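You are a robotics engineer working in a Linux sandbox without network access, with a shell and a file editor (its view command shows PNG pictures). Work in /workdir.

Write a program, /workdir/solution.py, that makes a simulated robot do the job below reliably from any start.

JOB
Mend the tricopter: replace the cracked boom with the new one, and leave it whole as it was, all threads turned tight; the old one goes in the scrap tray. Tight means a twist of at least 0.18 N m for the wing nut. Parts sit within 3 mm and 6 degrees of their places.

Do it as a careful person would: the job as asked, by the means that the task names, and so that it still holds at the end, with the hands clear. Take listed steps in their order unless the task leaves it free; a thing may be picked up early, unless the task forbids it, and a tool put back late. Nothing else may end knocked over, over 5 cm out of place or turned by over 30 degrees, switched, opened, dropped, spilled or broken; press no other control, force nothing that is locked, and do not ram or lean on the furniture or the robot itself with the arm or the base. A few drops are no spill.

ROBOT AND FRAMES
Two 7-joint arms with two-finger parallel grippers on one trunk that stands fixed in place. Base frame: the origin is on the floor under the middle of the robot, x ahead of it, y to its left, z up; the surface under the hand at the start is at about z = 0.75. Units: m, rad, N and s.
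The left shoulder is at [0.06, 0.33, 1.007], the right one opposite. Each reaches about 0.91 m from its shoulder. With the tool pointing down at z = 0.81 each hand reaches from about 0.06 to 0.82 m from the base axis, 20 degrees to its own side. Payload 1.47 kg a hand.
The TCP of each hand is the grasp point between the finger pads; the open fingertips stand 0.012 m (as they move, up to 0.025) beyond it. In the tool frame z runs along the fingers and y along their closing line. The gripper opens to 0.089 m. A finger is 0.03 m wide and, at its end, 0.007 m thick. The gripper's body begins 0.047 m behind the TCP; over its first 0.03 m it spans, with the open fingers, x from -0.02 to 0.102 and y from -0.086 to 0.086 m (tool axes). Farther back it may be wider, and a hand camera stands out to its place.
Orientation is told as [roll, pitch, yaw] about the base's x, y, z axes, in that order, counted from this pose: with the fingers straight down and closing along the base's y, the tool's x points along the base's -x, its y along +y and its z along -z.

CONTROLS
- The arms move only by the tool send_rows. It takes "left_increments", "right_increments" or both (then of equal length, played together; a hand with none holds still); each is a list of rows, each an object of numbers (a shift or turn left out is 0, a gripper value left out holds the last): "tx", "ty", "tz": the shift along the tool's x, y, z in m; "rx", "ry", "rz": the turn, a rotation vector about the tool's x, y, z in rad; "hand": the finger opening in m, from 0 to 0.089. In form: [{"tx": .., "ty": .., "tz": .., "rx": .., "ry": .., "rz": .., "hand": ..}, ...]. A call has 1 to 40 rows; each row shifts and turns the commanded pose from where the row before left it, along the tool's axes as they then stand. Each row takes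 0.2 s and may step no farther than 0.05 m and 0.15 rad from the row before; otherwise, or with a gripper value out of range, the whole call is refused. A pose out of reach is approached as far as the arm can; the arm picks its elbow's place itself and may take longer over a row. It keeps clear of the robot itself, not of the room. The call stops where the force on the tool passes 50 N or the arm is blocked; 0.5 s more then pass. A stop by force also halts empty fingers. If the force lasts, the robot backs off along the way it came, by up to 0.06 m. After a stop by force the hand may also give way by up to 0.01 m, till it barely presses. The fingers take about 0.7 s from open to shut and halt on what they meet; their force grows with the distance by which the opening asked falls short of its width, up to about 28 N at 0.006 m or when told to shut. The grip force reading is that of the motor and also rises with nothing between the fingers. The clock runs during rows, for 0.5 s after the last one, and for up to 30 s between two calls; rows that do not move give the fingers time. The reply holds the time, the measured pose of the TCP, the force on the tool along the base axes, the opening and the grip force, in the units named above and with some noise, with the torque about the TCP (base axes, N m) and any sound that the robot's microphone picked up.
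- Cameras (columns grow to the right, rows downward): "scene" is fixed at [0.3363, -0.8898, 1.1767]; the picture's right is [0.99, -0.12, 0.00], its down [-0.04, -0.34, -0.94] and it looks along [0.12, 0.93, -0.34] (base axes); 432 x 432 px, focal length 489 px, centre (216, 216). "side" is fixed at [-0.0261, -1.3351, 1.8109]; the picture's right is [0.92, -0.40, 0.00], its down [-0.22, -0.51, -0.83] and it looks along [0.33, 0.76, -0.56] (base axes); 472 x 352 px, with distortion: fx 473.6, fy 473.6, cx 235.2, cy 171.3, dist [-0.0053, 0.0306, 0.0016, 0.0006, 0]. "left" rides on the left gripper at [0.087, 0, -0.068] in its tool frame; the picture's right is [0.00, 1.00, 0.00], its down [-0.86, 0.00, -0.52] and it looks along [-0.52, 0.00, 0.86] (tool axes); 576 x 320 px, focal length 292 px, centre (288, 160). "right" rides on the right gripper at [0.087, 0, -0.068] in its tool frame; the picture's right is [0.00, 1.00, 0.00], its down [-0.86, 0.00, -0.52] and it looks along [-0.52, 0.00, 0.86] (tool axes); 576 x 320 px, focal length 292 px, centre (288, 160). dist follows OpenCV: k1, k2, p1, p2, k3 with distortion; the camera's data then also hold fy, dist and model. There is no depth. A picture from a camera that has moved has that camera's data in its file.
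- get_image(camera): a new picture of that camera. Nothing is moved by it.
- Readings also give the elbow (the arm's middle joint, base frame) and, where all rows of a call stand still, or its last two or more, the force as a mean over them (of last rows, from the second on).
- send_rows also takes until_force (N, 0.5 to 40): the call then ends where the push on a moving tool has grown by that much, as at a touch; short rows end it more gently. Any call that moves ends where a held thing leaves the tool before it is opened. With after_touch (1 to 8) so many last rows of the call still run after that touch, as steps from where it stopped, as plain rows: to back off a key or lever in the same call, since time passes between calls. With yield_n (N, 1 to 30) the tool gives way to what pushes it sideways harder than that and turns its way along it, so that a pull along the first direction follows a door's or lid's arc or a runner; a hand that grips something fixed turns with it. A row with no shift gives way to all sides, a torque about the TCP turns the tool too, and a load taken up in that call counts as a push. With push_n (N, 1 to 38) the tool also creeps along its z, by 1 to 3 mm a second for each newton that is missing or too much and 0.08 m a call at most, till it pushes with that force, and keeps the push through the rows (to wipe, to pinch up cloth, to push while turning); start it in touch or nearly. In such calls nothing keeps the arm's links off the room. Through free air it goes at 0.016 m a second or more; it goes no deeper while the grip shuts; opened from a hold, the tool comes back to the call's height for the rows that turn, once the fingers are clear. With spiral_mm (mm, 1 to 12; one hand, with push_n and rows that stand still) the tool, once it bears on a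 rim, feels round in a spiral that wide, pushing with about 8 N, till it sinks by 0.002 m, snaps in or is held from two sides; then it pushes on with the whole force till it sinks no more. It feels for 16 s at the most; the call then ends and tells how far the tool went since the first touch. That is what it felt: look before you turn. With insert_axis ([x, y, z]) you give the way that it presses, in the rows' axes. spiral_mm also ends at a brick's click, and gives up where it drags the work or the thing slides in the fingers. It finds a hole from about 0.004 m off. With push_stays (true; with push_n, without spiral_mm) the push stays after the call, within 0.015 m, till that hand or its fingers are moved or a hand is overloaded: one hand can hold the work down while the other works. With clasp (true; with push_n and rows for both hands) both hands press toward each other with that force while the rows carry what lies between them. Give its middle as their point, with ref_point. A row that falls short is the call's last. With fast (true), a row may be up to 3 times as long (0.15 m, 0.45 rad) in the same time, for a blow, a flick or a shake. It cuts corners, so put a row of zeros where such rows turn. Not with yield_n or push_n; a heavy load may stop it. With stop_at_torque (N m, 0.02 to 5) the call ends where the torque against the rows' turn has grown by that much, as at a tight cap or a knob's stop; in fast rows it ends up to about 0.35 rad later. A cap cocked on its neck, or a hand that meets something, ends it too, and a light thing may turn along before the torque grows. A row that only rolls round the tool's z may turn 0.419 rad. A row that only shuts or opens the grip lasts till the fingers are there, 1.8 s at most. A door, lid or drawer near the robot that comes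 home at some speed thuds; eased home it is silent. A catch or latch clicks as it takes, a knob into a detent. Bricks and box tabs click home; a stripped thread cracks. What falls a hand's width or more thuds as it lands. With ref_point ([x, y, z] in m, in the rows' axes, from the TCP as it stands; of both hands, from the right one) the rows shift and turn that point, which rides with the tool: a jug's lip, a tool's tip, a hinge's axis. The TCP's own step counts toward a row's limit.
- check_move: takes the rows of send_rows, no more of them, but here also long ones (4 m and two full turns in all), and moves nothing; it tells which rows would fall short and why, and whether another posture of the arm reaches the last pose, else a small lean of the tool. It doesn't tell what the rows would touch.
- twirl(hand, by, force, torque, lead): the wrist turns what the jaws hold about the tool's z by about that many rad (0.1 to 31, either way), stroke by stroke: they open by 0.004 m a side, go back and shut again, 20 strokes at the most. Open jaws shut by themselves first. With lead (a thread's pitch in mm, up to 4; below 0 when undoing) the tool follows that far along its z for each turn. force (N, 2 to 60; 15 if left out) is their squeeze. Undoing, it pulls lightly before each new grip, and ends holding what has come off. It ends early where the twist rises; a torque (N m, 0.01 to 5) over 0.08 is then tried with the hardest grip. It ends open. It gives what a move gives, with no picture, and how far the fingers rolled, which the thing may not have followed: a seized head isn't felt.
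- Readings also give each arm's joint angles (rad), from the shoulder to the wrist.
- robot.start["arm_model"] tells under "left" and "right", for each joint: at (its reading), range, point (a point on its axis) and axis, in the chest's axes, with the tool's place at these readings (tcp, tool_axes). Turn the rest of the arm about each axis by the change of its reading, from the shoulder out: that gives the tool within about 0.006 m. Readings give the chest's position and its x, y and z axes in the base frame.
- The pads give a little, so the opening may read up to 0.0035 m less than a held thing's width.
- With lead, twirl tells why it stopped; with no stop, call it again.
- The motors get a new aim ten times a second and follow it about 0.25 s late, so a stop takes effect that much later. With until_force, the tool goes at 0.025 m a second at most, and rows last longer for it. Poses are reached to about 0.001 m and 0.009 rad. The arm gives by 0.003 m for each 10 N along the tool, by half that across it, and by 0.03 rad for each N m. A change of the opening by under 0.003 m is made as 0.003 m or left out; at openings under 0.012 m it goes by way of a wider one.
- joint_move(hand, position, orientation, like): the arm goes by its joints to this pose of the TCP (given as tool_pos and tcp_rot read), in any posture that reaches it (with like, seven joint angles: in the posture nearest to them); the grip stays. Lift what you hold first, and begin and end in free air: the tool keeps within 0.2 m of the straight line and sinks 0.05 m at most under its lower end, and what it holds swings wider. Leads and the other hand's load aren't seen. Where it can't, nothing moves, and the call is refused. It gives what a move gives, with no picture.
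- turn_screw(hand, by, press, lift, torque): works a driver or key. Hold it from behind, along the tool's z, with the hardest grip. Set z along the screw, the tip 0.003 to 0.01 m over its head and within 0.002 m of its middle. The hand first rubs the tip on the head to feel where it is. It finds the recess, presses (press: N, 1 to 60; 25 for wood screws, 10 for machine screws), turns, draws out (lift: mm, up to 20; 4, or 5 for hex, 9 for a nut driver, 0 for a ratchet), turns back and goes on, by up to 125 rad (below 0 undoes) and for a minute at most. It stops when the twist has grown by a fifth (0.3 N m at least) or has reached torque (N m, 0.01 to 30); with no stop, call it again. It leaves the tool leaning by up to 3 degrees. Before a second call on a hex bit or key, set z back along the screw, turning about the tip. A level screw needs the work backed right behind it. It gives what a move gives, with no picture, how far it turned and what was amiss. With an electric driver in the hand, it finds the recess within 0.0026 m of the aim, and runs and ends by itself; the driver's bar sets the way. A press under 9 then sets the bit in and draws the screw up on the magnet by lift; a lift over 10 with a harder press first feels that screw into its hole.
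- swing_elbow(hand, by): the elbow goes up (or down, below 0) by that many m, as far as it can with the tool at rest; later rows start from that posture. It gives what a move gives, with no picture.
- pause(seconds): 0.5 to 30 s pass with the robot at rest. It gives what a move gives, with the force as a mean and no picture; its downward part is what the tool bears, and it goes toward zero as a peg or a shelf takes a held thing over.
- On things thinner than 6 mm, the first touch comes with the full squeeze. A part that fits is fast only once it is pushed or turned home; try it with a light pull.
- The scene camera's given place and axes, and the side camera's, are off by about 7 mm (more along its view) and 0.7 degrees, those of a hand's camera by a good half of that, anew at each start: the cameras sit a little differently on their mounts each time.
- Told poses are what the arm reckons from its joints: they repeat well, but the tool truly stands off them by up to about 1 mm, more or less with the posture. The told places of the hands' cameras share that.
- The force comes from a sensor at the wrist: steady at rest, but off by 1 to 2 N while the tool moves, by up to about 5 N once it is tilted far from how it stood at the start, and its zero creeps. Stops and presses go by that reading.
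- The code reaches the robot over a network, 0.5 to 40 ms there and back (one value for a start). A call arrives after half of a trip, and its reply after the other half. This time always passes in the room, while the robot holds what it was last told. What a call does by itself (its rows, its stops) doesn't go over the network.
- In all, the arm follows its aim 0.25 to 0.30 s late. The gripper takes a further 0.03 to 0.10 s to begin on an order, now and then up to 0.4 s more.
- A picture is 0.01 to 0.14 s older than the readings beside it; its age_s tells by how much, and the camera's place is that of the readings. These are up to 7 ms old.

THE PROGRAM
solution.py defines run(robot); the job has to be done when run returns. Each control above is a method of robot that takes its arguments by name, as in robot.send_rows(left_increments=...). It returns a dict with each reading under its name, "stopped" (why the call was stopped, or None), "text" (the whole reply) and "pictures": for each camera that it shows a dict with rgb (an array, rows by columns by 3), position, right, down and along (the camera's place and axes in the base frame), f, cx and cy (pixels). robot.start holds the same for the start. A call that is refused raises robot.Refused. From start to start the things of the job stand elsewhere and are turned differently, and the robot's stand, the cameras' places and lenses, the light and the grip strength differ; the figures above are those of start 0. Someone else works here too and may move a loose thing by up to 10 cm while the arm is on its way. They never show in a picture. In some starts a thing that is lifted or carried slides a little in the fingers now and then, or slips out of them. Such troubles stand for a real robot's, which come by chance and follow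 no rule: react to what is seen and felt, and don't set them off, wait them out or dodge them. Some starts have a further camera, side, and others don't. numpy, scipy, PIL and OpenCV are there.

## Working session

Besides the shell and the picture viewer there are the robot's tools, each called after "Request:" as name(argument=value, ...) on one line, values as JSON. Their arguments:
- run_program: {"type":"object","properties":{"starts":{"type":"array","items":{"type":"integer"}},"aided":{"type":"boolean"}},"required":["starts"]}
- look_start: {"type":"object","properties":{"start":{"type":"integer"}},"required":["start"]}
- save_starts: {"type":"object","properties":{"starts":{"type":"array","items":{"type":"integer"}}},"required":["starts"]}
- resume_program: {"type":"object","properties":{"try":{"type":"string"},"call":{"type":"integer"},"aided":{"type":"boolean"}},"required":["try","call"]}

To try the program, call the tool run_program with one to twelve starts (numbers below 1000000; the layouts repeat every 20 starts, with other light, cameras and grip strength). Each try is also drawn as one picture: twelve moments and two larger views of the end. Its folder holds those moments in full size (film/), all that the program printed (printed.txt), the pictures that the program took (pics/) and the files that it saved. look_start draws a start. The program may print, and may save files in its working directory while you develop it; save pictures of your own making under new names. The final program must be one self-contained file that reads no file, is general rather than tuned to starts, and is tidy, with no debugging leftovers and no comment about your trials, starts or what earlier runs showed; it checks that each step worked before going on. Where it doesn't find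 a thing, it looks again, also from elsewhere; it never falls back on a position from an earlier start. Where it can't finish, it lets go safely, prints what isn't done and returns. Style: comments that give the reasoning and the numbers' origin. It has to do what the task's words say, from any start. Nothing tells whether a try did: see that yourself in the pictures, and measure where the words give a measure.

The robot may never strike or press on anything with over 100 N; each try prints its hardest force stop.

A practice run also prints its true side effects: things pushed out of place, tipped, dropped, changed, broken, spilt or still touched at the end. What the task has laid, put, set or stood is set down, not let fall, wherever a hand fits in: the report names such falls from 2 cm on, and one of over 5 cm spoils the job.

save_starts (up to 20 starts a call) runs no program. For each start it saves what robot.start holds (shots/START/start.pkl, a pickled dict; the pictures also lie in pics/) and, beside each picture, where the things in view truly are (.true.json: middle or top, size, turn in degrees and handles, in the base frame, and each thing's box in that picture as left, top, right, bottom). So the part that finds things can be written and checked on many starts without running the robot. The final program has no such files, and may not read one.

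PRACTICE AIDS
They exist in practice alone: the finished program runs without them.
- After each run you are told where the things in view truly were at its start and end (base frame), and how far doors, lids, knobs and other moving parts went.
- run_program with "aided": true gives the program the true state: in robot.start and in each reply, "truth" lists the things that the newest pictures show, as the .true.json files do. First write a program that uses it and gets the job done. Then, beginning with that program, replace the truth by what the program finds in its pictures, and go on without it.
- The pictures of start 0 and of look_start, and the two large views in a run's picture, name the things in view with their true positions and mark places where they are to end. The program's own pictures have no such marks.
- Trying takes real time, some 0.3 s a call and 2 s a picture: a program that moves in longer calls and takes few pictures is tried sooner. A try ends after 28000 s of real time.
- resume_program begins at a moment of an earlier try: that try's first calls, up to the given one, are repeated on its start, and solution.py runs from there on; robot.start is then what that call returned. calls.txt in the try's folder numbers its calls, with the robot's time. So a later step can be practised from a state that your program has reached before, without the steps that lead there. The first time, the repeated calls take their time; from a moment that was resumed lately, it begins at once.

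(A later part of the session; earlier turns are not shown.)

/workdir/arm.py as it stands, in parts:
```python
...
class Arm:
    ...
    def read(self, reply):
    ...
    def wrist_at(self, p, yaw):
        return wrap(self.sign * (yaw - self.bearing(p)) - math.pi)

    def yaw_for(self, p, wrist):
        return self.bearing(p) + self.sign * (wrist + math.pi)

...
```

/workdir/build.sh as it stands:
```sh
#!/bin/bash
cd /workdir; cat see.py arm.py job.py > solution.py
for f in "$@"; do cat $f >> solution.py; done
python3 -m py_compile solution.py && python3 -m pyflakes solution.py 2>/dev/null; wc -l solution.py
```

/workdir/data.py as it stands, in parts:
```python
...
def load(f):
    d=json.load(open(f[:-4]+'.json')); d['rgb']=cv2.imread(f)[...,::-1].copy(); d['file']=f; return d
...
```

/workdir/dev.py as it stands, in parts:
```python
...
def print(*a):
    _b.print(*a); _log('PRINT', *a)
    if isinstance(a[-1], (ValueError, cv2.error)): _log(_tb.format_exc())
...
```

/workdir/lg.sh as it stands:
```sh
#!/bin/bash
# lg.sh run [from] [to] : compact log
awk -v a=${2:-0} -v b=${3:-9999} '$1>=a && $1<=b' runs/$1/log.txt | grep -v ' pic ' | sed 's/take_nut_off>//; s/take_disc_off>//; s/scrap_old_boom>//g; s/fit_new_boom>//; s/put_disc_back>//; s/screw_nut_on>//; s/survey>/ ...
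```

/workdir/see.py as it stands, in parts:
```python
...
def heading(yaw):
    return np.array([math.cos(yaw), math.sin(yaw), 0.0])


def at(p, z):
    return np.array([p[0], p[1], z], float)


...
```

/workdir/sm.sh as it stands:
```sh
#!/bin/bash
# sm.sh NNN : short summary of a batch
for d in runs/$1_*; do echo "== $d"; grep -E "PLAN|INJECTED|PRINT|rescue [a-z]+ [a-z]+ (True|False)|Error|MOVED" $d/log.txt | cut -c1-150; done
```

Request:
run_program(starts=[0,1,2,3,4,5,6,7,8,9,10,11], aided=true)

```text
start 0: the program ran to its end; ended at 443 s after 328 calls; force stops 0; side effects: none; picture: runs/034_start0/film.png
truly, at the start (base frame, m): tricopter hub middle [0.412, -0.032, 0.769], turned -110.0 degrees; boom middle [0.51, -0.319, 0.774], turned 38.0 degrees; boom middle [0.515, -0.068, 0.774], turned -20.0 degrees; boom middle [0.425, 0.036, 0.774], turned 100.0 degrees; clamp disc middle [0.44, -0.042, 0.774], turned -110.0 degrees; wing nut middle [0.44, -0.042, 0.791], turned -110.0 degrees; cracked boom middle [0.379, -0.093, 0.774], turned -140.0 degrees; tri scrap top [0.623, 0.141, 0.754], turned 94.0 degrees; scrap tray middle [0.623, 0.141, 0.765], turned 94.0 degrees; leaflet middle [0.85, 0.128, 0.883], turned -81.0 degrees
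truly, at the end (base frame, m): tricopter hub middle [0.412, -0.032, 0.769], turned -109.0 degrees; boom middle [0.51, -0.319, 0.774], turned 38.0 degrees; boom middle [0.515, -0.068, 0.774], turned -19.0 degrees; boom middle [0.425, 0.036, 0.774], turned 101.0 degrees; clamp disc middle [0.305, 0.146, 0.756], turned -88.0 degrees; wing nut middle [0.615, -0.169, 0.761], turned -164.0 degrees; cracked boom middle [0.391, -0.037, 0.77], turned -160.0 degrees; tri scrap top [0.623, 0.141, 0.754], turned 94.0 degrees; receiver card middle [0.552, -0.585, 0.775], turned 180.0 degrees; receiver card middle [0.552, -0.623, 0.775], turned 180.0 degrees; receiver card middle [0.552, -0.661, 0.775], turned 180.0 degrees; card holder middle [0.552, -0.665, 0.757], turned -90.0 degrees; timer cover middle [0.649, -0.645, 0.769], turned -87.0 degrees
Trying again: it slipped out of the fingers (injected)
Trying again: the old boom could not be gripped
Trying again: the old boom could not be gripped
Trying again: the old boom could not be gripped
Not done: lay the cracked boom in the scrap tray; fit the new boom; put the clamp disc back; screw the wing nut on; turn the clamp disc as it was; tighten the wing nut; check the tricopter

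start 1: the program ran to its end; ended at 508 s after 336 calls; force stops 0; side effects: none; picture: runs/034_start1/film.png
truly, at the start (base frame, m): tricopter hub middle [0.65, -0.198, 0.769], turned -99.0 degrees; boom middle [0.685, -0.387, 0.774], turned -161.0 degrees; boom middle [0.758, -0.215, 0.774], turned -9.0 degrees; boom middle [0.651, -0.129, 0.774], turned 111.0 degrees; clamp disc middle [0.679, -0.203, 0.774], turned -99.0 degrees; wing nut middle [0.679, -0.203, 0.791], turned -99.0 degrees; cracked boom middle [0.629, -0.265, 0.774], turned -129.0 degrees; tri scrap top [0.68, 0.149, 0.754], turned -101.0 degrees; scrap tray middle [0.68, 0.149, 0.765], turned -101.0 degrees
truly, at the end (base frame, m): tricopter hub middle [0.651, -0.2, 0.769], turned -99.0 degrees; boom middle [0.631, -0.267, 0.774], turned -128.0 degrees; boom middle [0.758, -0.217, 0.774], turned -9.0 degrees; boom middle [0.651, -0.13, 0.774], turned 111.0 degrees; clamp disc middle [0.68, -0.205, 0.774], turned -97.0 degrees; wing nut middle [0.68, -0.205, 0.791], turned -102.0 degrees; cracked boom middle [0.684, 0.15, 0.778], turned 79.0 degrees; tri scrap top [0.68, 0.149, 0.754], turned -101.0 degrees
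Trying again: it slipped out of the fingers (injected)
The tricopter is mended.

start 2: the program ran to its end; ended at 540 s after 366 calls; force stops 0; side effects: none; picture: runs/034_start2/film.png
truly, at the start (base frame, m): tricopter hub middle [0.476, -0.065, 0.769], turned -107.0 degrees; boom middle [0.585, -0.264, 0.774], turned 135.0 degrees; boom middle [0.58, -0.097, 0.774], turned -17.0 degrees; boom middle [0.486, 0.004, 0.774], turned 103.0 degrees; clamp disc middle [0.504, -0.074, 0.774], turned -107.0 degrees; wing nut middle [0.504, -0.074, 0.791], turned -107.0 degrees; cracked boom middle [0.446, -0.128, 0.774], turned -137.0 degrees; tri scrap top [0.609, 0.187, 0.754], turned -100.0 degrees; scrap tray middle [0.609, 0.187, 0.765], turned -100.0 degrees
truly, at the end (base frame, m): tricopter hub middle [0.479, -0.062, 0.769], turned -107.0 degrees; boom middle [0.449, -0.124, 0.774], turned -137.0 degrees; boom middle [0.583, -0.095, 0.774], turned -18.0 degrees; boom middle [0.488, 0.007, 0.774], turned 105.0 degrees; clamp disc middle [0.507, -0.07, 0.774], turned -106.0 degrees; wing nut middle [0.507, -0.071, 0.791], turned -94.0 degrees; cracked boom middle [0.606, 0.19, 0.778], turned 80.0 degrees; tri scrap top [0.61, 0.187, 0.754], turned -100.0 degrees
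Trying again: it slipped out of the fingers (injected)
The tricopter is mended.

start 3: the program ran to its end; ended at 525 s after 357 calls; force stops 0; side effects: none; picture: runs/034_start3/film.png
truly, at the start (base frame, m): tricopter hub middle [0.51, -0.155, 0.769], turned -102.0 degrees; boom middle [0.641, -0.018, 0.774], turned 154.0 degrees; boom middle [0.616, -0.177, 0.774], turned -12.0 degrees; boom middle [0.514, -0.086, 0.774], turned 108.0 degrees; clamp disc middle [0.539, -0.161, 0.774], turned -102.0 degrees; wing nut middle [0.539, -0.161, 0.791], turned -102.0 degrees; cracked boom middle [0.486, -0.22, 0.774], turned -132.0 degrees; tri scrap top [0.732, 0.245, 0.754], turned -112.0 degrees; scrap tray middle [0.732, 0.245, 0.765], turned -112.0 degrees
truly, at the end (base frame, m): tricopter hub middle [0.511, -0.158, 0.769], turned -101.0 degrees; boom middle [0.488, -0.223, 0.774], turned -131.0 degrees; boom middle [0.618, -0.179, 0.774], turned -11.0 degrees; boom middle [0.514, -0.088, 0.774], turned 110.0 degrees; clamp disc middle [0.54, -0.162, 0.774], turned -102.0 degrees; wing nut middle [0.54, -0.163, 0.791], turned -105.0 degrees; cracked boom middle [0.736, 0.247, 0.778], turned -111.0 degrees; tri scrap top [0.733, 0.245, 0.754], turned -112.0 degrees; receiver card middle [0.602, -0.635, 0.775], turned 180.0 degrees; receiver card middle [0.602, -0.673, 0.775], turned 180.0 degrees; receiver card middle [0.602, -0.711, 0.775], turned 180.0 degrees
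Trying again: it slipped out of the fingers (injected)
The tricopter is mended.

start 4: the program ran to its end; ended at 447 s after 295 calls; force stops 0; side effects: none; picture: runs/034_start4/film.png
truly, at the start (base frame, m): tricopter hub middle [0.543, -0.132, 0.769], turned -144.0 degrees; boom middle [0.673, -0.412, 0.774], turned 113.0 degrees; boom middle [0.608, -0.22, 0.774], turned -54.0 degrees; boom middle [0.593, -0.083, 0.774], turned 66.0 degrees; clamp disc middle [0.561, -0.156, 0.774], turned -144.0 degrees; wing nut middle [0.561, -0.156, 0.791], turned -144.0 degrees; cracked boom middle [0.482, -0.164, 0.774], turned -174.0 degrees; tri scrap top [0.525, 0.119, 0.754], turned -92.0 degrees; scrap tray middle [0.525, 0.119, 0.765], turned -92.0 degrees
truly, at the end (base frame, m): tricopter hub middle [0.543, -0.13, 0.769], turned -143.0 degrees; boom middle [0.631, -0.385, 0.761], turned 128.0 degrees; boom middle [0.61, -0.215, 0.774], turned -50.0 degrees; boom middle [0.592, -0.081, 0.774], turned 66.0 degrees; clamp disc middle [0.384, -0.295, 0.756], turned -143.0 degrees; wing nut middle [0.5, -0.385, 0.761], turned 173.0 degrees; cracked boom middle [0.526, 0.118, 0.778], turned -92.0 degrees; tri scrap top [0.526, 0.119, 0.754], turned -92.0 degrees; receiver card middle [0.552, -0.735, 0.775], turned 180.0 degrees; receiver card middle [0.552, -0.773, 0.775], turned 180.0 degrees
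Trying again: it slipped out of the fingers (injected)
Trying again: the new boom could not be gripped
Trying again: the new boom could not be gripped
Trying again: the new boom could not be gripped
Not done: fit the new boom; put the clamp disc back; screw the wing nut on; turn the clamp disc as it was; tighten the wing nut; check the tricopter

start 5: the program ran to its end; ended at 339 s after 247 calls; force stops 0; side effects: none; picture: runs/034_start5/film.png
truly, at the start (base frame, m): tricopter hub middle [0.428, -0.039, 0.769], turned -90.0 degrees; boom middle [0.591, -0.405, 0.774], turned -139.0 degrees; boom middle [0.537, -0.039, 0.774], turned 0.0 degrees; boom middle [0.417, 0.03, 0.774], turned 120.0 degrees; clamp disc middle [0.457, -0.039, 0.774], turned -90.0 degrees; wing nut middle [0.457, -0.039, 0.791], turned -90.0 degrees; cracked boom middle [0.417, -0.108, 0.774], turned -120.0 degrees; tri scrap top [0.617, 0.16, 0.754], turned 137.0 degrees; scrap tray middle [0.617, 0.16, 0.765], turned 137.0 degrees
truly, at the end (base frame, m): tricopter hub middle [0.431, -0.039, 0.769], turned -89.0 degrees; boom middle [0.591, -0.405, 0.774], turned -139.0 degrees; boom middle [0.54, -0.038, 0.774], turned -1.0 degrees; boom middle [0.419, 0.03, 0.774], turned 121.0 degrees; clamp disc middle [0.361, 0.15, 0.756], turned -92.0 degrees; wing nut middle [0.611, -0.194, 0.761], turned -166.0 degrees; cracked boom middle [0.51, 0.35, 0.761], turned -89.0 degrees; tri scrap top [0.617, 0.16, 0.754], turned 137.0 degrees; receiver card middle [0.602, -0.635, 0.775], turned 180.0 degrees; receiver card middle [0.602, -0.673, 0.775], turned 180.0 degrees; receiver card middle [0.602, -0.711, 0.775], turned 180.0 degrees
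Trying again: it slipped out of the fingers (injected)
Trying again: the old boom could not be gripped
Trying again: the old boom could not be gripped
Trying again: the old boom could not be gripped
Not done: lay the cracked boom in the scrap tray; fit the new boom; put the clamp disc back; screw the wing nut on; turn the clamp disc as it was; tighten the wing nut; check the tricopter

start 6: the program ran to its end; ended at 256 s after 194 calls; force stops 0; side effects: none; picture: runs/034_start6/film.png
truly, at the start (base frame, m): tricopter hub middle [0.563, -0.224, 0.769], turned -142.0 degrees; boom middle [0.695, -0.467, 0.774], turned 128.0 degrees; boom middle [0.629, -0.31, 0.774], turned -52.0 degrees; boom middle [0.611, -0.174, 0.774], turned 68.0 degrees; clamp disc middle [0.58, -0.247, 0.774], turned -142.0 degrees; wing nut middle [0.58, -0.247, 0.791], turned -142.0 degrees; cracked boom middle [0.502, -0.258, 0.774], turned -172.0 degrees; tri scrap top [0.485, 0.076, 0.754], turned -126.0 degrees; scrap tray middle [0.485, 0.076, 0.765], turned -126.0 degrees; receiver card middle [0.602, -0.735, 0.775], turned 180.0 degrees; receiver card middle [0.602, -0.773, 0.775], turned 180.0 degrees; leaflet middle [0.903, -0.104, 0.883], turned -96.0 degrees; receiver card middle [0.602, -0.811, 0.775], turned 180.0 degrees
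truly, at the end (base frame, m): tricopter hub middle [0.565, -0.226, 0.769], turned -143.0 degrees; boom middle [0.695, -0.467, 0.774], turned 128.0 degrees; boom middle [0.631, -0.312, 0.774], turned -53.0 degrees; boom middle [0.612, -0.176, 0.774], turned 69.0 degrees; clamp disc middle [0.556, -0.555, 0.756], turned -175.0 degrees; wing nut middle [0.501, -0.45, 0.761], turned 165.0 degrees; cracked boom middle [0.518, -0.199, 0.761], turned 105.0 degrees; tri scrap top [0.485, 0.076, 0.754], turned -126.0 degrees
Trying again: it slipped out of the fingers (injected)
Trying again: the old boom could not be gripped
Trying again: the old boom could not be gripped
Trying again: the old boom could not be gripped
Not done: lay the cracked boom in the scrap tray; fit the new boom; put the clamp disc back; screw the wing nut on; turn the clamp disc as it was; tighten the wing nut; check the tricopter

start 7: the program ran to its end; ended at 523 s after 342 calls; force stops 0; side effects: none; picture: runs/034_start7/film.png
truly, at the start (base frame, m): tricopter hub middle [0.644, 0.015, 0.769], turned -60.0 degrees; boom middle [0.638, -0.307, 0.774], turned -140.0 degrees; boom middle [0.738, 0.07, 0.774], turned 30.0 degrees; boom middle [0.6, 0.07, 0.774], turned 150.0 degrees; clamp disc middle [0.669, 0.03, 0.774], turned -60.0 degrees; wing nut middle [0.669, 0.03, 0.791], turned -60.0 degrees; cracked boom middle [0.67, -0.049, 0.774], turned -90.0 degrees; tri scrap top [0.738, 0.281, 0.754], turned -80.0 degrees; scrap tray middle [0.738, 0.281, 0.765], turned -80.0 degrees
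truly, at the end (base frame, m): tricopter hub middle [0.644, 0.016, 0.769], turned -59.0 degrees; boom middle [0.672, -0.048, 0.774], turned -87.0 degrees; boom middle [0.738, 0.071, 0.774], turned 30.0 degrees; boom middle [0.6, 0.069, 0.774], turned 152.0 degrees; clamp disc middle [0.669, 0.031, 0.774], turned -62.0 degrees; wing nut middle [0.669, 0.031, 0.791], turned 94.0 degrees; cracked boom middle [0.74, 0.285, 0.778], turned 100.0 degrees; tri scrap top [0.738, 0.281, 0.754], turned -80.0 degrees; receiver card middle [0.652, -0.635, 0.775], turned -180.0 degrees
Trying again: it slipped out of the fingers (injected)
The tricopter is mended.

start 8: the program ran to its end; ended at 558 s after 367 calls; force stops 0; side effects: none; picture: runs/034_start8/film.png
truly, at the start (base frame, m): tricopter hub middle [0.553, -0.086, 0.769], turned -63.0 degrees; boom middle [0.555, -0.423, 0.774], turned 5.0 degrees; boom middle [0.65, -0.036, 0.774], turned 27.0 degrees; boom middle [0.512, -0.03, 0.774], turned 147.0 degrees; clamp disc middle [0.579, -0.073, 0.774], turned -63.0 degrees; wing nut middle [0.579, -0.073, 0.791], turned -63.0 degrees; cracked boom middle [0.576, -0.152, 0.774], turned -93.0 degrees; tri scrap top [0.646, 0.136, 0.754], turned -90.0 degrees; scrap tray middle [0.646, 0.136, 0.765], turned -90.0 degrees
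truly, at the end (base frame, m): tricopter hub middle [0.558, -0.081, 0.769], turned -62.0 degrees; boom middle [0.581, -0.146, 0.774], turned -92.0 degrees; boom middle [0.654, -0.03, 0.774], turned 28.0 degrees; boom middle [0.516, -0.026, 0.774], turned 150.0 degrees; clamp disc middle [0.584, -0.067, 0.774], turned -120.0 degrees; wing nut middle [0.584, -0.067, 0.791], turned 86.0 degrees; cracked boom middle [0.642, 0.131, 0.778], turned 90.0 degrees; tri scrap top [0.646, 0.136, 0.754], turned -90.0 degrees
Trying again: it slipped out of the fingers (injected)
The tricopter is mended.

start 9: the program ran to its end; ended at 546 s after 358 calls; force stops 0; side effects: none; picture: runs/034_start9/film.png
truly, at the start (base frame, m): tricopter hub middle [0.449, -0.025, 0.769], turned -33.0 degrees; boom middle [0.699, -0.203, 0.774], turned -5.0 degrees; boom middle [0.509, 0.066, 0.774], turned 57.0 degrees; boom middle [0.386, 0.004, 0.774], turned 177.0 degrees; clamp disc middle [0.465, 0.0, 0.774], turned -33.0 degrees; wing nut middle [0.465, 0.0, 0.791], turned -33.0 degrees; cracked boom middle [0.501, -0.071, 0.774], turned -63.0 degrees; tri scrap top [0.67, 0.256, 0.754], turned -60.0 degrees; scrap tray middle [0.67, 0.256, 0.765], turned -60.0 degrees
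truly, at the end (base frame, m): tricopter hub middle [0.447, -0.022, 0.769], turned -32.0 degrees; boom middle [0.501, -0.067, 0.774], turned -61.0 degrees; boom middle [0.506, 0.069, 0.774], turned 56.0 degrees; boom middle [0.383, 0.005, 0.774], turned 178.0 degrees; clamp disc middle [0.463, 0.003, 0.774], turned -31.0 degrees; wing nut middle [0.463, 0.003, 0.791], turned 99.0 degrees; cracked boom middle [0.671, 0.256, 0.778], turned 120.0 degrees; tri scrap top [0.67, 0.255, 0.754], turned -60.0 degrees; receiver card middle [0.602, -0.635, 0.775], turned 180.0 degrees; receiver card middle [0.602, -0.673, 0.775], turned 180.0 degrees; receiver card middle [0.602, -0.711, 0.775], turned 180.0 degrees
Trying again: it slipped out of the fingers (injected)
The tricopter is mended.

start 10: the program ran to its end; ended at 1010 s after 701 calls; force stops 0; side effects: none; picture: runs/034_start10/film.png
truly, at the start (base frame, m): tricopter hub middle [0.617, -0.194, 0.769], turned -119.0 degrees; boom middle [0.597, -0.444, 0.774], turned 134.0 degrees; boom middle [0.713, -0.246, 0.774], turned -29.0 degrees; boom middle [0.641, -0.129, 0.774], turned 91.0 degrees; clamp disc middle [0.643, -0.208, 0.774], turned -119.0 degrees; wing nut middle [0.643, -0.208, 0.791], turned -119.0 degrees; cracked boom middle [0.575, -0.249, 0.774], turned -149.0 degrees; tri scrap top [0.632, 0.067, 0.754], turned -54.0 degrees; scrap tray middle [0.632, 0.067, 0.765], turned -54.0 degrees
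truly, at the end (base frame, m): tricopter hub middle [0.614, -0.192, 0.769], turned -119.0 degrees; boom middle [0.572, -0.248, 0.774], turned -148.0 degrees; boom middle [0.709, -0.244, 0.774], turned -28.0 degrees; boom middle [0.639, -0.127, 0.774], turned 91.0 degrees; clamp disc middle [0.639, -0.206, 0.774], turned -119.0 degrees; wing nut middle [0.639, -0.206, 0.791], turned -118.0 degrees; cracked boom middle [0.644, 0.076, 0.765], turned 125.0 degrees; tri scrap top [0.634, 0.069, 0.754], turned -54.0 degrees
Trying again: the arm was stopped: stopped (left hand): the arm was blocked (forearm on something outside); the commanded pose is now the measured one
Trying again: it slipped out of the fingers (injected)
Trying again: the old boom is nowhere to be seen
Trying again: the old boom is nowhere to be seen
The tricopter is mended.

start 11: the program ran to its end; ended at 787 s after 516 calls; force stops 0; side effects: none; picture: runs/034_start11/film.png
truly, at the start (base frame, m): tricopter hub middle [0.684, -0.109, 0.769], turned -48.0 degrees; boom middle [0.521, -0.454, 0.774], turned -11.0 degrees; boom middle [0.765, -0.036, 0.774], turned 42.0 degrees; boom middle [0.63, -0.064, 0.774], turned 162.0 degrees; clamp disc middle [0.705, -0.089, 0.774], turned -48.0 degrees; wing nut middle [0.705, -0.089, 0.791], turned -48.0 degrees; cracked boom middle [0.722, -0.167, 0.774], turned -78.0 degrees; tri scrap top [0.666, 0.182, 0.754], turned -68.0 degrees; scrap tray middle [0.666, 0.182, 0.765], turned -68.0 degrees
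truly, at the end (base frame, m): tricopter hub middle [0.683, -0.11, 0.769], turned -48.0 degrees; boom middle [0.722, -0.168, 0.774], turned -78.0 degrees; boom middle [0.764, -0.037, 0.774], turned 42.0 degrees; boom middle [0.629, -0.065, 0.774], turned 161.0 degrees; clamp disc middle [0.705, -0.09, 0.774], turned -47.0 degrees; wing nut middle [0.545, -0.239, 0.761], turned -84.0 degrees; cracked boom middle [0.663, 0.182, 0.778], turned 112.0 degrees; tri scrap top [0.666, 0.182, 0.754], turned -68.0 degrees
Trying again: it slipped out of the fingers (injected)
Trying again: it slipped out of the fingers
Trying again: it slipped out of the fingers
Trying again: the wing nut will not stand
Trying again: the wing nut will not stand
Trying again: it slipped out of the fingers
Trying again: the right hand cannot reach there
Not done: screw the wing nut on; turn the clamp disc as it was; tighten the wing nut; check the tricopter
```

```bash
cd /workdir; ./sm.sh 034; for s in 4 5; do n=$(grep INJECTED runs/034_start$s/log.txt | awk '{print $1}'); echo "--- $s"; W=150 ./lg.sh 034_start$s $n $((n+16)); done
```

```text
== runs/034_start0
  2     4 PLAN [('scrap_old_boom', ('across_tray', 'park')), 0.0009313677449702684, np.int64(1)]
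145   219 INJECTED old boom
145   219 PRINT Trying again: it slipped out of the fingers (injected)
210   298 PRINT Trying again: the old boom could not be gripped
268   369 PRINT Trying again: the old boom could not be gripped
325   439 PRINT Trying again: the old boom could not be gripped
327   441 PRINT Not done: lay the cracked boom in the scrap tray; fit the new boom; put the clamp disc back; screw the wing nut on; turn the clamp dis
== runs/034_start1
  2     8 PLAN [('take_nut_off', ('park',)), 0.6435737672377683, np.int64(0)]
 90   155 INJECTED wing nut
 90   155 PRINT Trying again: it slipped out of the fingers (injected)
335   506 PRINT The tricopter is mended.
== runs/034_start10
  1     2 PRINT Trying again: the arm was stopped: stopped (left hand): the arm was blocked (forearm on something outside); the commanded pose is now 
  5    12 PLAN [('scrap_old_boom', ('across_tray', 'park')), 0.9500029373140981, np.int64(1)]
128   204 INJECTED old boom
128   204 PRINT Trying again: it slipped out of the fingers (injected)
157   245   rescue old boom True
180   282   rescue old boom True
193   300   rescue old boom False
238   359   rescue old boom False
288   423 PRINT Trying again: the old boom is nowhere to be seen
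316   464   rescue old boom True
342   500   rescue old boom False
391   562 PRINT Trying again: the old boom is nowhere to be seen
419   605   rescue old boom True
441   640   rescue old boom True
480   701   rescue old boom True
700  1008 PRINT The tricopter is mended.
== runs/034_start11
  2     4 PLAN [('take_nut_off', ('park',)), 0.4947077435893048, np.int64(0)]
 95   159 INJECTED wing nut
 95   159 PRINT Trying again: it slipped out of the fingers (injected)
129   218   rescue wing nut True
218   344 PRINT Trying again: it slipped out of the fingers
235   357 PRINT Trying again: it slipped out of the fingers
357   543 PRINT Trying again: the wing nut will not stand
430   660 PRINT Trying again: the wing nut will not stand
483   739 PRINT Trying again: it slipped out of the fingers
505   769 PRINT Trying again: the right hand cannot reach there
514   782 PRINT Not done: screw the wing nut on; turn the clamp disc as it was; tighten the wing nut; check the tricopter
== runs/034_start2
  2     4 PLAN [('fit_new_boom', ('over_hub',)), 0.7389170992625126, np.int64(0)]
164   258 INJECTED new boom
164   258 PRINT Trying again: it slipped out of the fingers (injected)
365   537 PRINT The tricopter is mended.
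== runs/034_start3
  2     5 PLAN [('scrap_old_boom', ('lift',)), 0.6100715995604962, np.int64(1)]
119   189 INJECTED old boom
119   189 PRINT Trying again: it slipped out of the fingers (injected)
356   522 PRINT The tricopter is mended.
== runs/034_start4
  2     4 PLAN [('fit_new_boom', ('over_hub',)), 0.7039862074446364, np.int64(0)]
150   242 INJECTED new boom
150   242 PRINT Trying again: it slipped out of the fingers (injected)
184   286 PRINT Trying again: the new boom could not be gripped
230   349 PRINT Trying again: the new boom could not be gripped
276   424   rescue new boom True
290   440 PRINT Trying again: the new boom could not be gripped
294   445 PRINT Not done: fit the new boom; put the clamp disc back; screw the wing nut on; turn the clamp disc as it was; tighten the wing nut; check
== runs/034_start5
  2     4 PLAN [('scrap_old_boom', ('across_tray', 'park')), 0.4559105984662636, np.int64(1)]
142   221 INJECTED old boom
142   221 PRINT Trying again: it slipped out of the fingers (injected)
173   273   rescue old boom True
202   301 PRINT Trying again: the old boom could not be gripped
222   316 PRINT Trying again: the old boom could not be gripped
242   332 PRINT Trying again: the old boom could not be gripped
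246   337 PRINT Not done: lay the cracked boom in the scrap tray; fit the new boom; put the clamp disc back; screw the wing nut on; turn the clamp dis
== runs/034_start6
  2     8 PLAN [('scrap_old_boom', ('across_tray', 'park')), 0.8911732402350575, np.int64(1)]
121   200 INJECTED old boom
121   200 PRINT Trying again: it slipped out of the fingers (injected)
146   219 PRINT Trying again: the old boom could not be gripped
166   232 PRINT Trying again: the old boom could not be gripped
189   250 PRINT Trying again: the old boom could not be gripped
193   255 PRINT Not done: lay the cracked boom in the scrap tray; fit the new boom; put the clamp disc back; screw the wing nut on; turn the clamp dis
== runs/034_start7
  2     3 PLAN [('scrap_old_boom', ('lift',)), 0.9649580357852471, np.int64(0)]
129   210 INJECTED old boom
129   210 PRINT Trying again: it slipped out of the fingers (injected)
341   521 PRINT The tricopter is mended.
== runs/034_start8
  2     4 PLAN [('take_disc_off', ('park',)), 0.2768825617259423, np.int64(1)]
110   178 INJECTED clamp disc
110   178 PRINT Trying again: it slipped out of the fingers (injected)
153   243   rescue clamp disc True
366   555 PRINT The tricopter is mended.
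== runs/034_start9
  2     4 PLAN [('screw_nut_on', ('over_hub',)), 0.18166741615991966, np.int64(0)]
234   360 INJECTED wing nut
234   360 PRINT Trying again: it slipped out of the fingers (injected)
357   543 PRINT The tricopter is mended.
--- 4
150 242 r over_hub 4 p [0.6238,-0.3429,0.8347] y 2.1 q7 0.962 F [0.04,-0.18,-0.17] T 0.0 g 0.0 
150 242 INJECTED new boom
150 242 PRINT Trying again: it slipped out of the fingers (injected)
152 244 r recover 1 p [0.6238,-0.3429,0.8347] y 2.1 q7 0.962 F [-0.05,-0.16,-0.27] T 0.0 g 0.0301 
153 245 r recover 3 p [0.6235,-0.3431,0.8863] y 2.1 q7 0.972 F [0.0,-0.5,-0.2] T 0.0 g 0.0301 
155 247 r fetch>reach_for 1 p [0.6233,-0.3429,0.8555] y 2.091 q7 0.974 F [0.0,-0.2,-0.1] T 0.0 g 0.036 
156 247 spy new boom (([ 0.6847,-0.3828, 0.7501]),126.2,(1.0)) err [-10.3 -8.7] -1.8 tilt 84 z [0.738,0.791]
157 249 r fetch>reach_for 1 p [0.655,-0.342,0.855] y 2.201 q7 0.873 F [0.0,-0.1,-0.1] T 0.0 g 0.036 
158 249 spy new boom (([ 0.675 ,-0.3885, 0.7572]),127.6,(-0.09)) err [-20. -14.4] -0.4 tilt 84 z [0.738,0.791]
159 252 r fetch>reach_for 12 p [0.6401,-0.2761,0.8558] y -2.482 q7 -0.504 F [-0.1,-0.4,0.0] T 0.0 g 0.044 
161 253 spy new boom (([ 0.6853,-0.3803, 0.7501]),128.2,(1.0)) err [-9.7 -6.2] 0.2 tilt 84 z [0.738,0.791]
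162 257 r fetch>reach_for 12 p [0.6539,-0.34,0.8555] y 2.234 q7 0.84 F [0.1,-0.2,-0.4] T 0.0 g 0.036 
164 257 spy new boom (([ 0.6741,-0.3873, 0.7572]),128.1,(-0.09)) err [-21. -13.2] 0.1 tilt 84 z [0.738,0.791]
165 261 r fetch>reach_for 12 p [0.6379,-0.2754,0.8556] y -2.477 q7 -0.506 F [0.3,-0.5,0.0] T 0.0 g 0.044 
--- 5
142 221 l across_tray 4 p [0.4965,-0.0006,0.8348] y -2.199 q7 1.566 F [-0.17,-0.38,0.32] T 0.0 g 0.0 Ey 0.225 
142 221 INJECTED old boom
142 221 PRINT Trying again: it slipped out of the fingers (injected)
145 224 l recover 1 p [0.4966,-0.0006,0.8348] y -2.199 q7 1.566 F [-0.2,-0.34,0.33] T 0.0 g 0.0301 Ey 0.225 
146 226 l recover 3 p [0.4968,-0.0006,0.8855] y -2.199 q7 1.573 F [-0.2,-0.7,0.3] T 0.0 g 0.0301 Ey 0.2371 
147 227 l fetch>reach_for 1 p [0.4967,-0.0009,0.8554] y -2.199 q7 1.569 F [0.1,-0.3,0.3] T 0.0 g 0.036 Ey 0.2302 
148 227 spy old boom None truth [0.529 0.0245 0.775 ] tilt 97 z [0.743,0.807]
149 228 l fetch>reach_for>sight>search>around 2 p [0.4962,-0.0005,0.8751] y -2.199 q7 1.573 F [-0.2,-0.3,0.2] T 0.01 g 0.036 Ey 0.2348 
150 230 l fetch>reach_for>sight>search>around 6 p [0.4935,-0.0161,0.9506] y -1.449 q7 2.334 F [-0.4,-0.3,-0.4] T 0.0 g 0.0801 Ey 0.238 
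152 231 spy old boom None truth [0.529 0.0245 0.775 ] tilt 97 z [0.743,0.807]
153 234 l fetch>reach_for>sight>search>around 12 p [0.4823,-0.0076,0.9504] y -3.006 q7 0.815 F [-0.5,-0.3,0.2] T 0.0 g 0.0801 Ey 0.2548 
155 235 spy old boom None truth [0.529 0.0245 0.775 ] tilt 97 z [0.743,0.807]
156 238 l fetch>reach_for>sight>search>around 12 p [0.4916,0.0038,0.9501] y 1.677 q7 -0.78 F [-0.4,-0.8,0.3] T 0.01 g 0.0801 Ey 0.2649 
158 239 spy old boom None truth [0.529 0.0245 0.775 ] tilt 97 z [0.743,0.807]
```

```bash
cd /workdir && W=220 ./lg.sh 034_start10 0 6; grep -h "l joint" runs/03[24]*/log.txt | awk '$1<3' | cut -c1-200 | head -30; python3 - <<'EOF'
import pickle,numpy as np
for i in range(20):
    S=pickle.load(open(f'/workdir/shots/{i}/start.pkl','rb'))
    print(i,S['left_tool_pos'],S['left_elbow'],np.round(S['left_joint angles'],2),S['chest position'])
EOF
```

```text
 1 2 l joint feel_table>withdraw [0.393,0.2759,1.1871] E [0.0001,0.3669,1.2961] [ 0.42 -0.41 -0.18 1.8 -0.08 1.73 -2.5 ] stopped (left hand): the arm was blocked (forearm on something outside); the commanded pose is now 
 1 2 PRINT Trying again: the arm was stopped: stopped (left hand): the arm was blocked (forearm on something outside); the commanded pose is now the measured one
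 4 6 l joint feel_table>withdraw [0.3781,0.298,1.1995] E [-0.0139,0.3309,1.2948] [ 0.04 -0.43 0.04 1.78 0.02 1.79 -2.52] 
 5 12 r joint feel_table [0.5197,-0.3448,0.915] E [0.1199,-0.3351,1.299] [-0.38 0.03 0.35 2.17 -0.01 0.94 -2.19] 
 5 12 PLAN [('scrap_old_boom',('across_tray','park')),0.9500029373140981,np.int64(1)]
 6 13 r feel_table 2 p [0.5205,-0.3453,0.855] y -0.97 q7 -2.152 F [0.0,0.2,0.3] T 0.0 g 0.0 
  1     2 l joint feel_table>withdraw [0.3791, 0.2964, 1.1994] E [-0.0111, 0.3491, 1.2949] [ 0.21 -0.43 -0.07  1.78 -0.03  1.79 -2.46] 
  1     2 l joint feel_table>withdraw [0.3789, 0.2986, 1.2004] E [-0.0101, 0.3521, 1.2962] [ 0.24 -0.42 -0.1   1.77 -0.04  1.8  -2.41] 
  1     2 l joint feel_table>withdraw [0.3787, 0.2976, 1.2002] E [-0.0071, 0.3659, 1.295] [ 0.37 -0.43 -0.18  1.77 -0.08  1.8  -2.52] 
  1     1 l joint feel_table>withdraw [0.3782, 0.2989, 1.2007] E [-0.0099, 0.3679, 1.294] [ 0.38 -0.44 -0.18  1.78 -0.08  1.79 -2.53] 
  1     1 l joint feel_table>withdraw [0.3781, 0.2986, 1.2003] E [-0.008, 0.3678, 1.2941] [ 0.38 -0.44 -0.18  1.77 -0.08  1.8  -2.57] 
  1     2 l joint feel_table>withdraw [0.378, 0.2983, 1.1999] E [-0.0131, 0.3479, 1.295] [ 0.2  -0.43 -0.07  1.78 -0.02  1.79 -2.4 ] 
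  1     2 l joint feel_table>withdraw [0.3791, 0.2966, 1.1995] E [-0.0079, 0.3631, 1.2949] [ 0.34 -0.43 -0.16  1.77 -0.06  1.8  -2.41] 
  1     1 l joint feel_table>withdraw [0.3787, 0.298, 1.2003] E [-0.0101, 0.362, 1.295] [ 0.33 -0.44 -0.15  1.77 -0.06  1.79 -2.63] 
  1     2 l joint feel_table>withdraw [0.3782, 0.2985, 1.201] E [-0.002, 0.39, 1.292] [ 0.58 -0.46 -0.31  1.77 -0.14  1.81 -2.5 ] 
  1     2 l joint feel_table>withdraw [0.3786, 0.2981, 1.2003] E [-0.0029, 0.385, 1.293] [ 0.54 -0.45 -0.29  1.77 -0.13  1.81 -2.49] 
  1     2 l joint feel_table>withdraw [0.3788, 0.2984, 1.2001] E [-0.013, 0.336, 1.2961] [ 0.09 -0.42  0.    1.77  0.    1.79 -2.43] 
  1     1 l joint feel_table>withdraw [0.3788, 0.2986, 1.2005] E [-0.009, 0.3669, 1.2941] [ 0.37 -0.44 -0.18  1.78 -0.07  1.79 -2.54] 
  1     2 l joint feel_table>withdraw [0.3785, 0.2987, 1.2004] E [-0.0079, 0.367, 1.2937] [ 0.37 -0.44 -0.18  1.77 -0.08  1.8  -2.52] 
  1     2 l joint feel_table>withdraw [0.3787, 0.2968, 1.1995] E [-0.0111, 0.3521, 1.2949] [ 0.24 -0.43 -0.09  1.78 -0.04  1.79 -2.42] 
  1     2 l joint feel_table>withdraw [0.393, 0.2759, 1.1871] E [0.0001, 0.3669, 1.2961] [ 0.42 -0.41 -0.18  1.8  -0.08  1.73 -2.5 ] stopped (left hand): the arm was blocked (forearm on something outs
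  1     1 l joint feel_table>withdraw [0.3784, 0.2982, 1.2002] E [-0.009, 0.3672, 1.2941] [ 0.37 -0.44 -0.18  1.78 -0.08  1.79 -2.53] 
  1     2 l joint feel_table>withdraw [0.3785, 0.2978, 1.1999] E [-0.011, 0.3541, 1.2951] [ 0.26 -0.43 -0.11  1.78 -0.04  1.79 -2.37] 
  1     2 l joint feel_table>withdraw [0.3789, 0.2968, 1.199] E [-0.0069, 0.3661, 1.295] [ 0.38 -0.43 -0.18  1.77 -0.08  1.8  -2.55] 
  1     2 l joint feel_table>withdraw [0.3786, 0.298, 1.2] E [-0.008, 0.363, 1.2952] [ 0.34 -0.43 -0.16  1.77 -0.07  1.8  -2.38] 
  1     2 l joint feel_table>withdraw [0.3778, 0.2986, 1.1998] E [-0.0079, 0.368, 1.294] [ 0.38 -0.44 -0.19  1.77 -0.08  1.8  -2.6 ] 
  1     2 l joint feel_table>withdraw [0.3779, 0.2983, 1.1996] E [-0.012, 0.3532, 1.295] [ 0.24 -0.43 -0.09  1.78 -0.04  1.79 -2.4 ] 
  1     2 l joint feel_table>withdraw [0.3783, 0.2983, 1.2008] E [-0.003, 0.3879, 1.2921] [ 0.56 -0.46 -0.3   1.77 -0.14  1.81 -2.54] 
  1     2 l joint feel_table>withdraw [0.3782, 0.2987, 1.2006] E [-0.004, 0.3848, 1.292] [ 0.53 -0.45 -0.28  1.77 -0.13  1.8  -2.49] 
  1     2 l joint feel_table>withdraw [0.3787, 0.2983, 1.2002] E [-0.0111, 0.3569, 1.2951] [ 0.28 -0.43 -0.12  1.77 -0.05  1.79 -2.32] 
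0 [0.4638, 0.2032, 1.0109] [0.0881, 0.4021, 1.295] [ 1.36 -0.33 -0.94  2.1  -0.28  1.25 -2.61] [0.0, 0.0001, 1.0072]
1 [0.3857, 0.069, 1.0874] [0.054, 0.3361, 1.3052] [ 0.7  -0.21 -0.02  1.92 -0.    1.43 -2.46] [0.0001, 0.0001, 1.0071]
2 [0.3733, 0.1179, 1.0777] [0.0479, 0.3921, 1.2981] [ 1.06 -0.37 -0.38  2.06 -0.14  1.43 -2.42] [0.0002, -0.0, 1.007]
3 [0.4481, 0.1149, 1.0548] [0.074, 0.3211, 1.3039] [ 0.48 -0.12  0.03  1.92  0.    1.34 -2.64] [-0.0001, 0.0001, 1.0072]
4 [0.3806, 0.0928, 1.0712] [0.048, 0.3608, 1.3029] [ 0.87 -0.28 -0.2   2.02 -0.06  1.39 -2.45] [0.0, -0.0, 1.0069]
5 [0.4246, 0.1843, 1.0526] [0.038, 0.365, 1.3019] [ 0.68 -0.3  -0.26  2.1  -0.08  1.34 -2.69] [-0.0001, -0.0, 1.0071]
6 [0.5303, 0.0109, 1.0324] [0.1951, 0.2739, 1.2671] [ 0.24  0.35  0.45  1.44 -0.15  1.39 -2.45] [-0.0002, 0.0001, 1.0069]
7 [0.4887, 0.2613, 0.9981] [0.0749, 0.3449, 1.3039] [ 0.59 -0.15 -0.41  2.1  -0.06  1.18 -2.93] [0.0, 0.0001, 1.0069]
8 [0.4479, 0.1171, 0.9916] [0.078, 0.3192, 1.304] [ 0.47 -0.11  0.04  2.09  0.    1.16 -2.64] [-0.0001, -0.0, 1.007]
9 [0.4173, 0.2005, 1.0412] [0.0869, 0.469, 1.2691] [ 1.47 -0.59 -0.87  2.14 -0.45  1.43 -2.38] [-0.0001, -0.0, 1.0071]
10 [0.4528, 0.0937, 1.0008] [0.0901, 0.3109, 1.3021] [ 0.48 -0.06  0.06  2.01  0.    1.19 -2.6 ] [-0.0, 0.0001, 1.0069]
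11 [0.4512, 0.1024, 1.0211] [0.0831, 0.315, 1.3031] [ 0.48 -0.09  0.04  1.98  0.    1.25 -2.62] [-0.0, -0.0001, 1.007]
12 [0.4892, 0.2139, 0.9932] [0.141, 0.4599, 1.262] [ 1.79 -0.56 -1.29  2.04 -0.56  1.32 -2.43] [0.0001, 0.0001, 1.0069]
13 [0.4301, 0.171, 1.006] [0.049, 0.3548, 1.3031] [ 0.68 -0.26 -0.25  2.18 -0.07  1.21 -2.68] [-0.0002, -0.0001, 1.007]
14 [0.4471, 0.1207, 1.0384] [0.076, 0.331, 1.3042] [ 0.72 -0.13 -0.2   1.98 -0.03  1.3  -2.62] [-0.0, -0.0001, 1.0069]
15 [0.38, 0.0958, 1.0841] [0.038, 0.3501, 1.3031] [ 0.67 -0.28 -0.04  1.99 -0.01  1.43 -2.5 ] [-0.0001, -0.0001, 1.007]
16 [0.5476, 0.3056, 0.9937] [0.17, 0.5031, 1.2219] [ 1.88 -0.77 -1.43  1.86 -0.76  1.46 -2.53] [0.0, -0.0001, 1.007]
17 [0.4482, 0.1201, 1.0101] [0.078, 0.3282, 1.304] [ 0.71 -0.12 -0.2   2.05 -0.03  1.21 -2.62] [0.0001, 0.0001, 1.007]
18 [0.392, 0.2463, 1.0593] [0.034, 0.4741, 1.2659] [ 1.17 -0.64 -0.67  2.2  -0.38  1.48 -2.51] [-0.0001, -0.0001, 1.007]
19 [0.4585, 0.0607, 0.9883] [0.11, 0.2968, 1.2991] [ 0.5   0.03  0.09  1.95 -0.    1.17 -2.55] [0.0002, -0.0001, 1.007]
```

View /workdir/runs/034_start10/film.png

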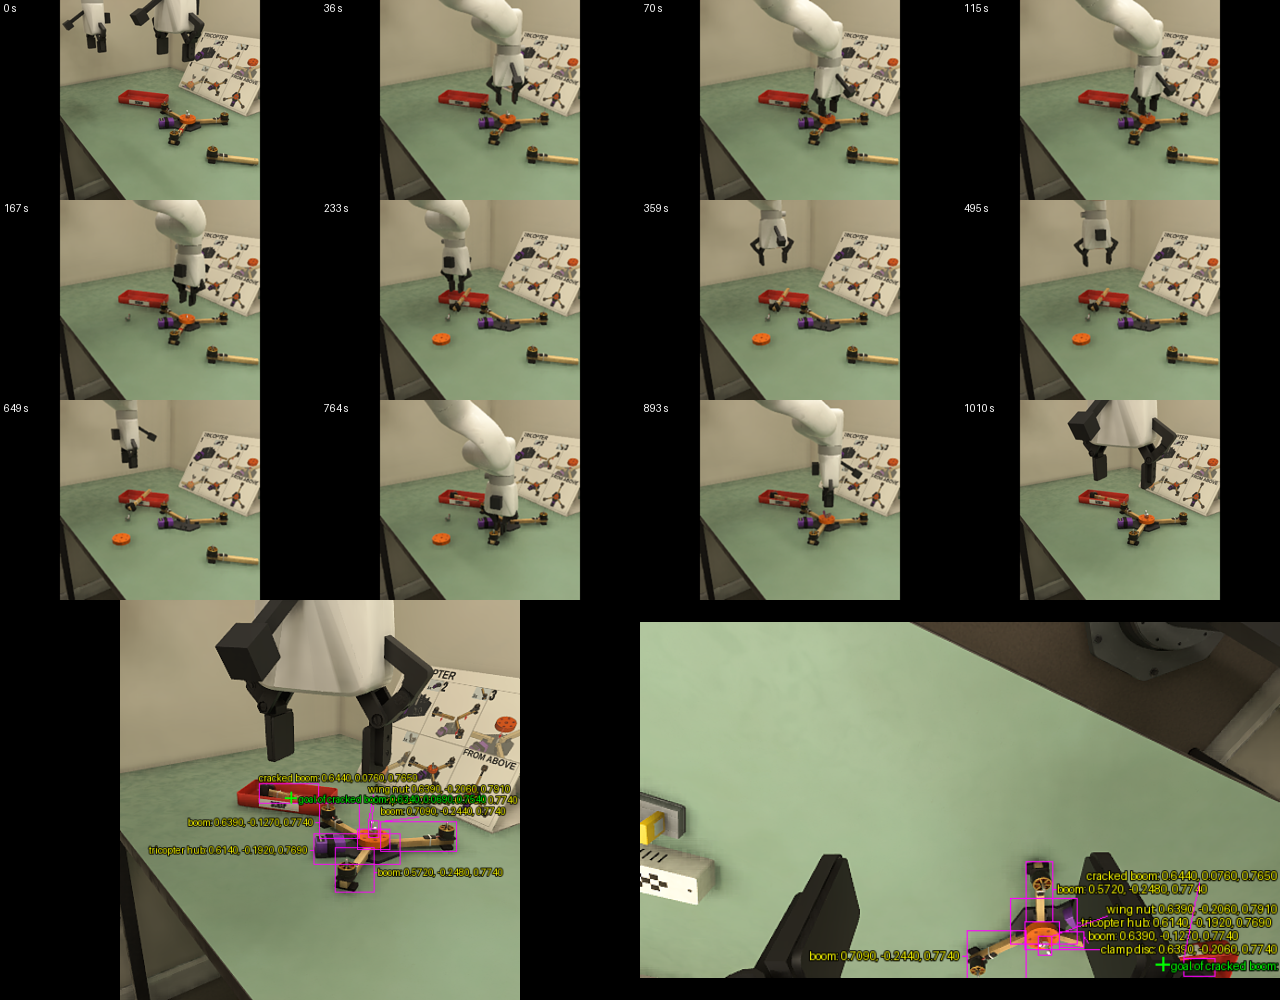

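```bash
cd /workdir && cat > p3.py <<'EOF'
def run(robot):
    arm=Arm(robot,'left')
    p=at(arm.shoulder+0.32*heading(-0.1),1.2); yaw=arm.yaw_for(p,np.clip(arm.wrist,-2.7,2.7))
    for bias in (0.5,0.5,0.0):
        like=[0.1-0.15-bias,-0.43,bias,1.77,0,1.79,arm.wrist_at(p,yaw)]
        r=robot.joint_move(hand='left',position=p.tolist(),orientation=[0,0,yaw],like=like); arm.read(r)
        _b.print(bias,r['left_elbow'],np.round(arm.joints,2),r['stopped'])
EOF
./build.sh dev.py p3.py
```

```text
1772 solution.py
```

Request:
run_program(starts=[10,16,19], aided=true)

```text
start 10: the program ran to its end; ended at 4 s after 3 calls; force stops 0; side effects: none; picture: runs/035_start10/film.png
truly, at the start (base frame, m): tricopter hub middle [0.617, -0.194, 0.769], turned -119.0 degrees; boom middle [0.597, -0.444, 0.774], turned 134.0 degrees; boom middle [0.713, -0.246, 0.774], turned -29.0 degrees; boom middle [0.641, -0.129, 0.774], turned 91.0 degrees; clamp disc middle [0.643, -0.208, 0.774], turned -119.0 degrees; wing nut middle [0.643, -0.208, 0.791], turned -119.0 degrees; cracked boom middle [0.575, -0.249, 0.774], turned -149.0 degrees; tri scrap top [0.632, 0.067, 0.754], turned -54.0 degrees; scrap tray middle [0.632, 0.067, 0.765], turned -54.0 degrees
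truly, at the end (base frame, m): tricopter hub middle [0.617, -0.194, 0.769], turned -119.0 degrees; boom middle [0.597, -0.444, 0.774], turned 134.0 degrees; boom middle [0.713, -0.246, 0.774], turned -29.0 degrees; boom middle [0.641, -0.129, 0.774], turned 91.0 degrees; clamp disc middle [0.643, -0.208, 0.774], turned -119.0 degrees; wing nut middle [0.643, -0.208, 0.791], turned -119.0 degrees; cracked boom middle [0.575, -0.249, 0.774], turned -149.0 degrees; tri scrap top [0.632, 0.067, 0.754], turned -54.0 degrees
0.5 [-0.0119, 0.2809, 1.2921] [-0.41 -0.46  0.33  1.77  0.15  1.81 -2.78] None
0.5 [-0.0109, 0.281, 1.2922] [-0.4  -0.46  0.33  1.77  0.15  1.81 -2.78] None
0.0 [-0.0119, 0.3299, 1.2959] [ 0.03 -0.42  0.05  1.77  0.02  1.8  -2.63] None

start 16: the program ran to its end; ended at 5 s after 3 calls; force stops 0; side effects: none; picture: runs/035_start16/film.png
truly, at the start (base frame, m): tricopter hub middle [0.539, -0.01, 0.769], turned -120.0 degrees; boom middle [0.399, -0.321, 0.774], turned -20.0 degrees; boom middle [0.633, -0.064, 0.774], turned -30.0 degrees; boom middle [0.564, 0.055, 0.774], turned 90.0 degrees; clamp disc middle [0.564, -0.024, 0.774], turned -120.0 degrees; wing nut middle [0.564, -0.024, 0.791], turned -120.0 degrees; cracked boom middle [0.496, -0.064, 0.774], turned -150.0 degrees; tri scrap top [0.56, 0.266, 0.754], turned -98.0 degrees; scrap tray middle [0.56, 0.266, 0.765], turned -98.0 degrees
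truly, at the end (base frame, m): tricopter hub middle [0.539, -0.01, 0.769], turned -120.0 degrees; boom middle [0.399, -0.321, 0.774], turned -20.0 degrees; boom middle [0.633, -0.064, 0.774], turned -30.0 degrees; boom middle [0.564, 0.055, 0.774], turned 90.0 degrees; clamp disc middle [0.564, -0.024, 0.774], turned -120.0 degrees; wing nut middle [0.564, -0.024, 0.791], turned -120.0 degrees; cracked boom middle [0.496, -0.064, 0.774], turned -150.0 degrees; tri scrap top [0.56, 0.266, 0.754], turned -98.0 degrees
0.5 [-0.0119, 0.28, 1.2922] [-0.41 -0.46  0.33  1.77  0.15  1.81 -2.7 ] None
0.5 [-0.012, 0.281, 1.2919] [-0.4  -0.46  0.33  1.77  0.15  1.81 -2.7 ] None
0.0 [-0.014, 0.3309, 1.2948] [ 0.04 -0.43  0.04  1.77  0.02  1.79 -2.55] None

start 19: the program ran to its end; ended at 4 s after 3 calls; force stops 0; side effects: none; picture: runs/035_start19/film.png
truly, at the start (base frame, m): tricopter hub middle [0.471, -0.199, 0.769], turned -99.0 degrees; boom middle [0.65, -0.357, 0.774], turned -35.0 degrees; boom middle [0.578, -0.215, 0.774], turned -9.0 degrees; boom middle [0.471, -0.129, 0.774], turned 111.0 degrees; clamp disc middle [0.5, -0.203, 0.774], turned -99.0 degrees; wing nut middle [0.5, -0.203, 0.791], turned -99.0 degrees; cracked boom middle [0.45, -0.265, 0.774], turned -129.0 degrees; tri scrap top [0.669, -0.02, 0.754], turned 97.0 degrees; scrap tray middle [0.669, -0.02, 0.765], turned 97.0 degrees
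truly, at the end (base frame, m): tricopter hub middle [0.471, -0.199, 0.769], turned -99.0 degrees; boom middle [0.65, -0.357, 0.774], turned -35.0 degrees; boom middle [0.578, -0.215, 0.774], turned -9.0 degrees; boom middle [0.471, -0.129, 0.774], turned 111.0 degrees; clamp disc middle [0.5, -0.203, 0.774], turned -99.0 degrees; wing nut middle [0.5, -0.203, 0.791], turned -99.0 degrees; cracked boom middle [0.45, -0.265, 0.774], turned -129.0 degrees; tri scrap top [0.669, -0.02, 0.754], turned 97.0 degrees
0.5 [-0.0129, 0.2799, 1.2912] [-0.41 -0.47  0.33  1.78  0.15  1.8  -2.72] None
0.5 [-0.0129, 0.2799, 1.2912] [-0.41 -0.46  0.33  1.77  0.15  1.8  -2.72] None
0.0 [-0.0131, 0.331, 1.2949] [ 0.04 -0.43  0.04  1.78  0.02  1.79 -2.57] None
```

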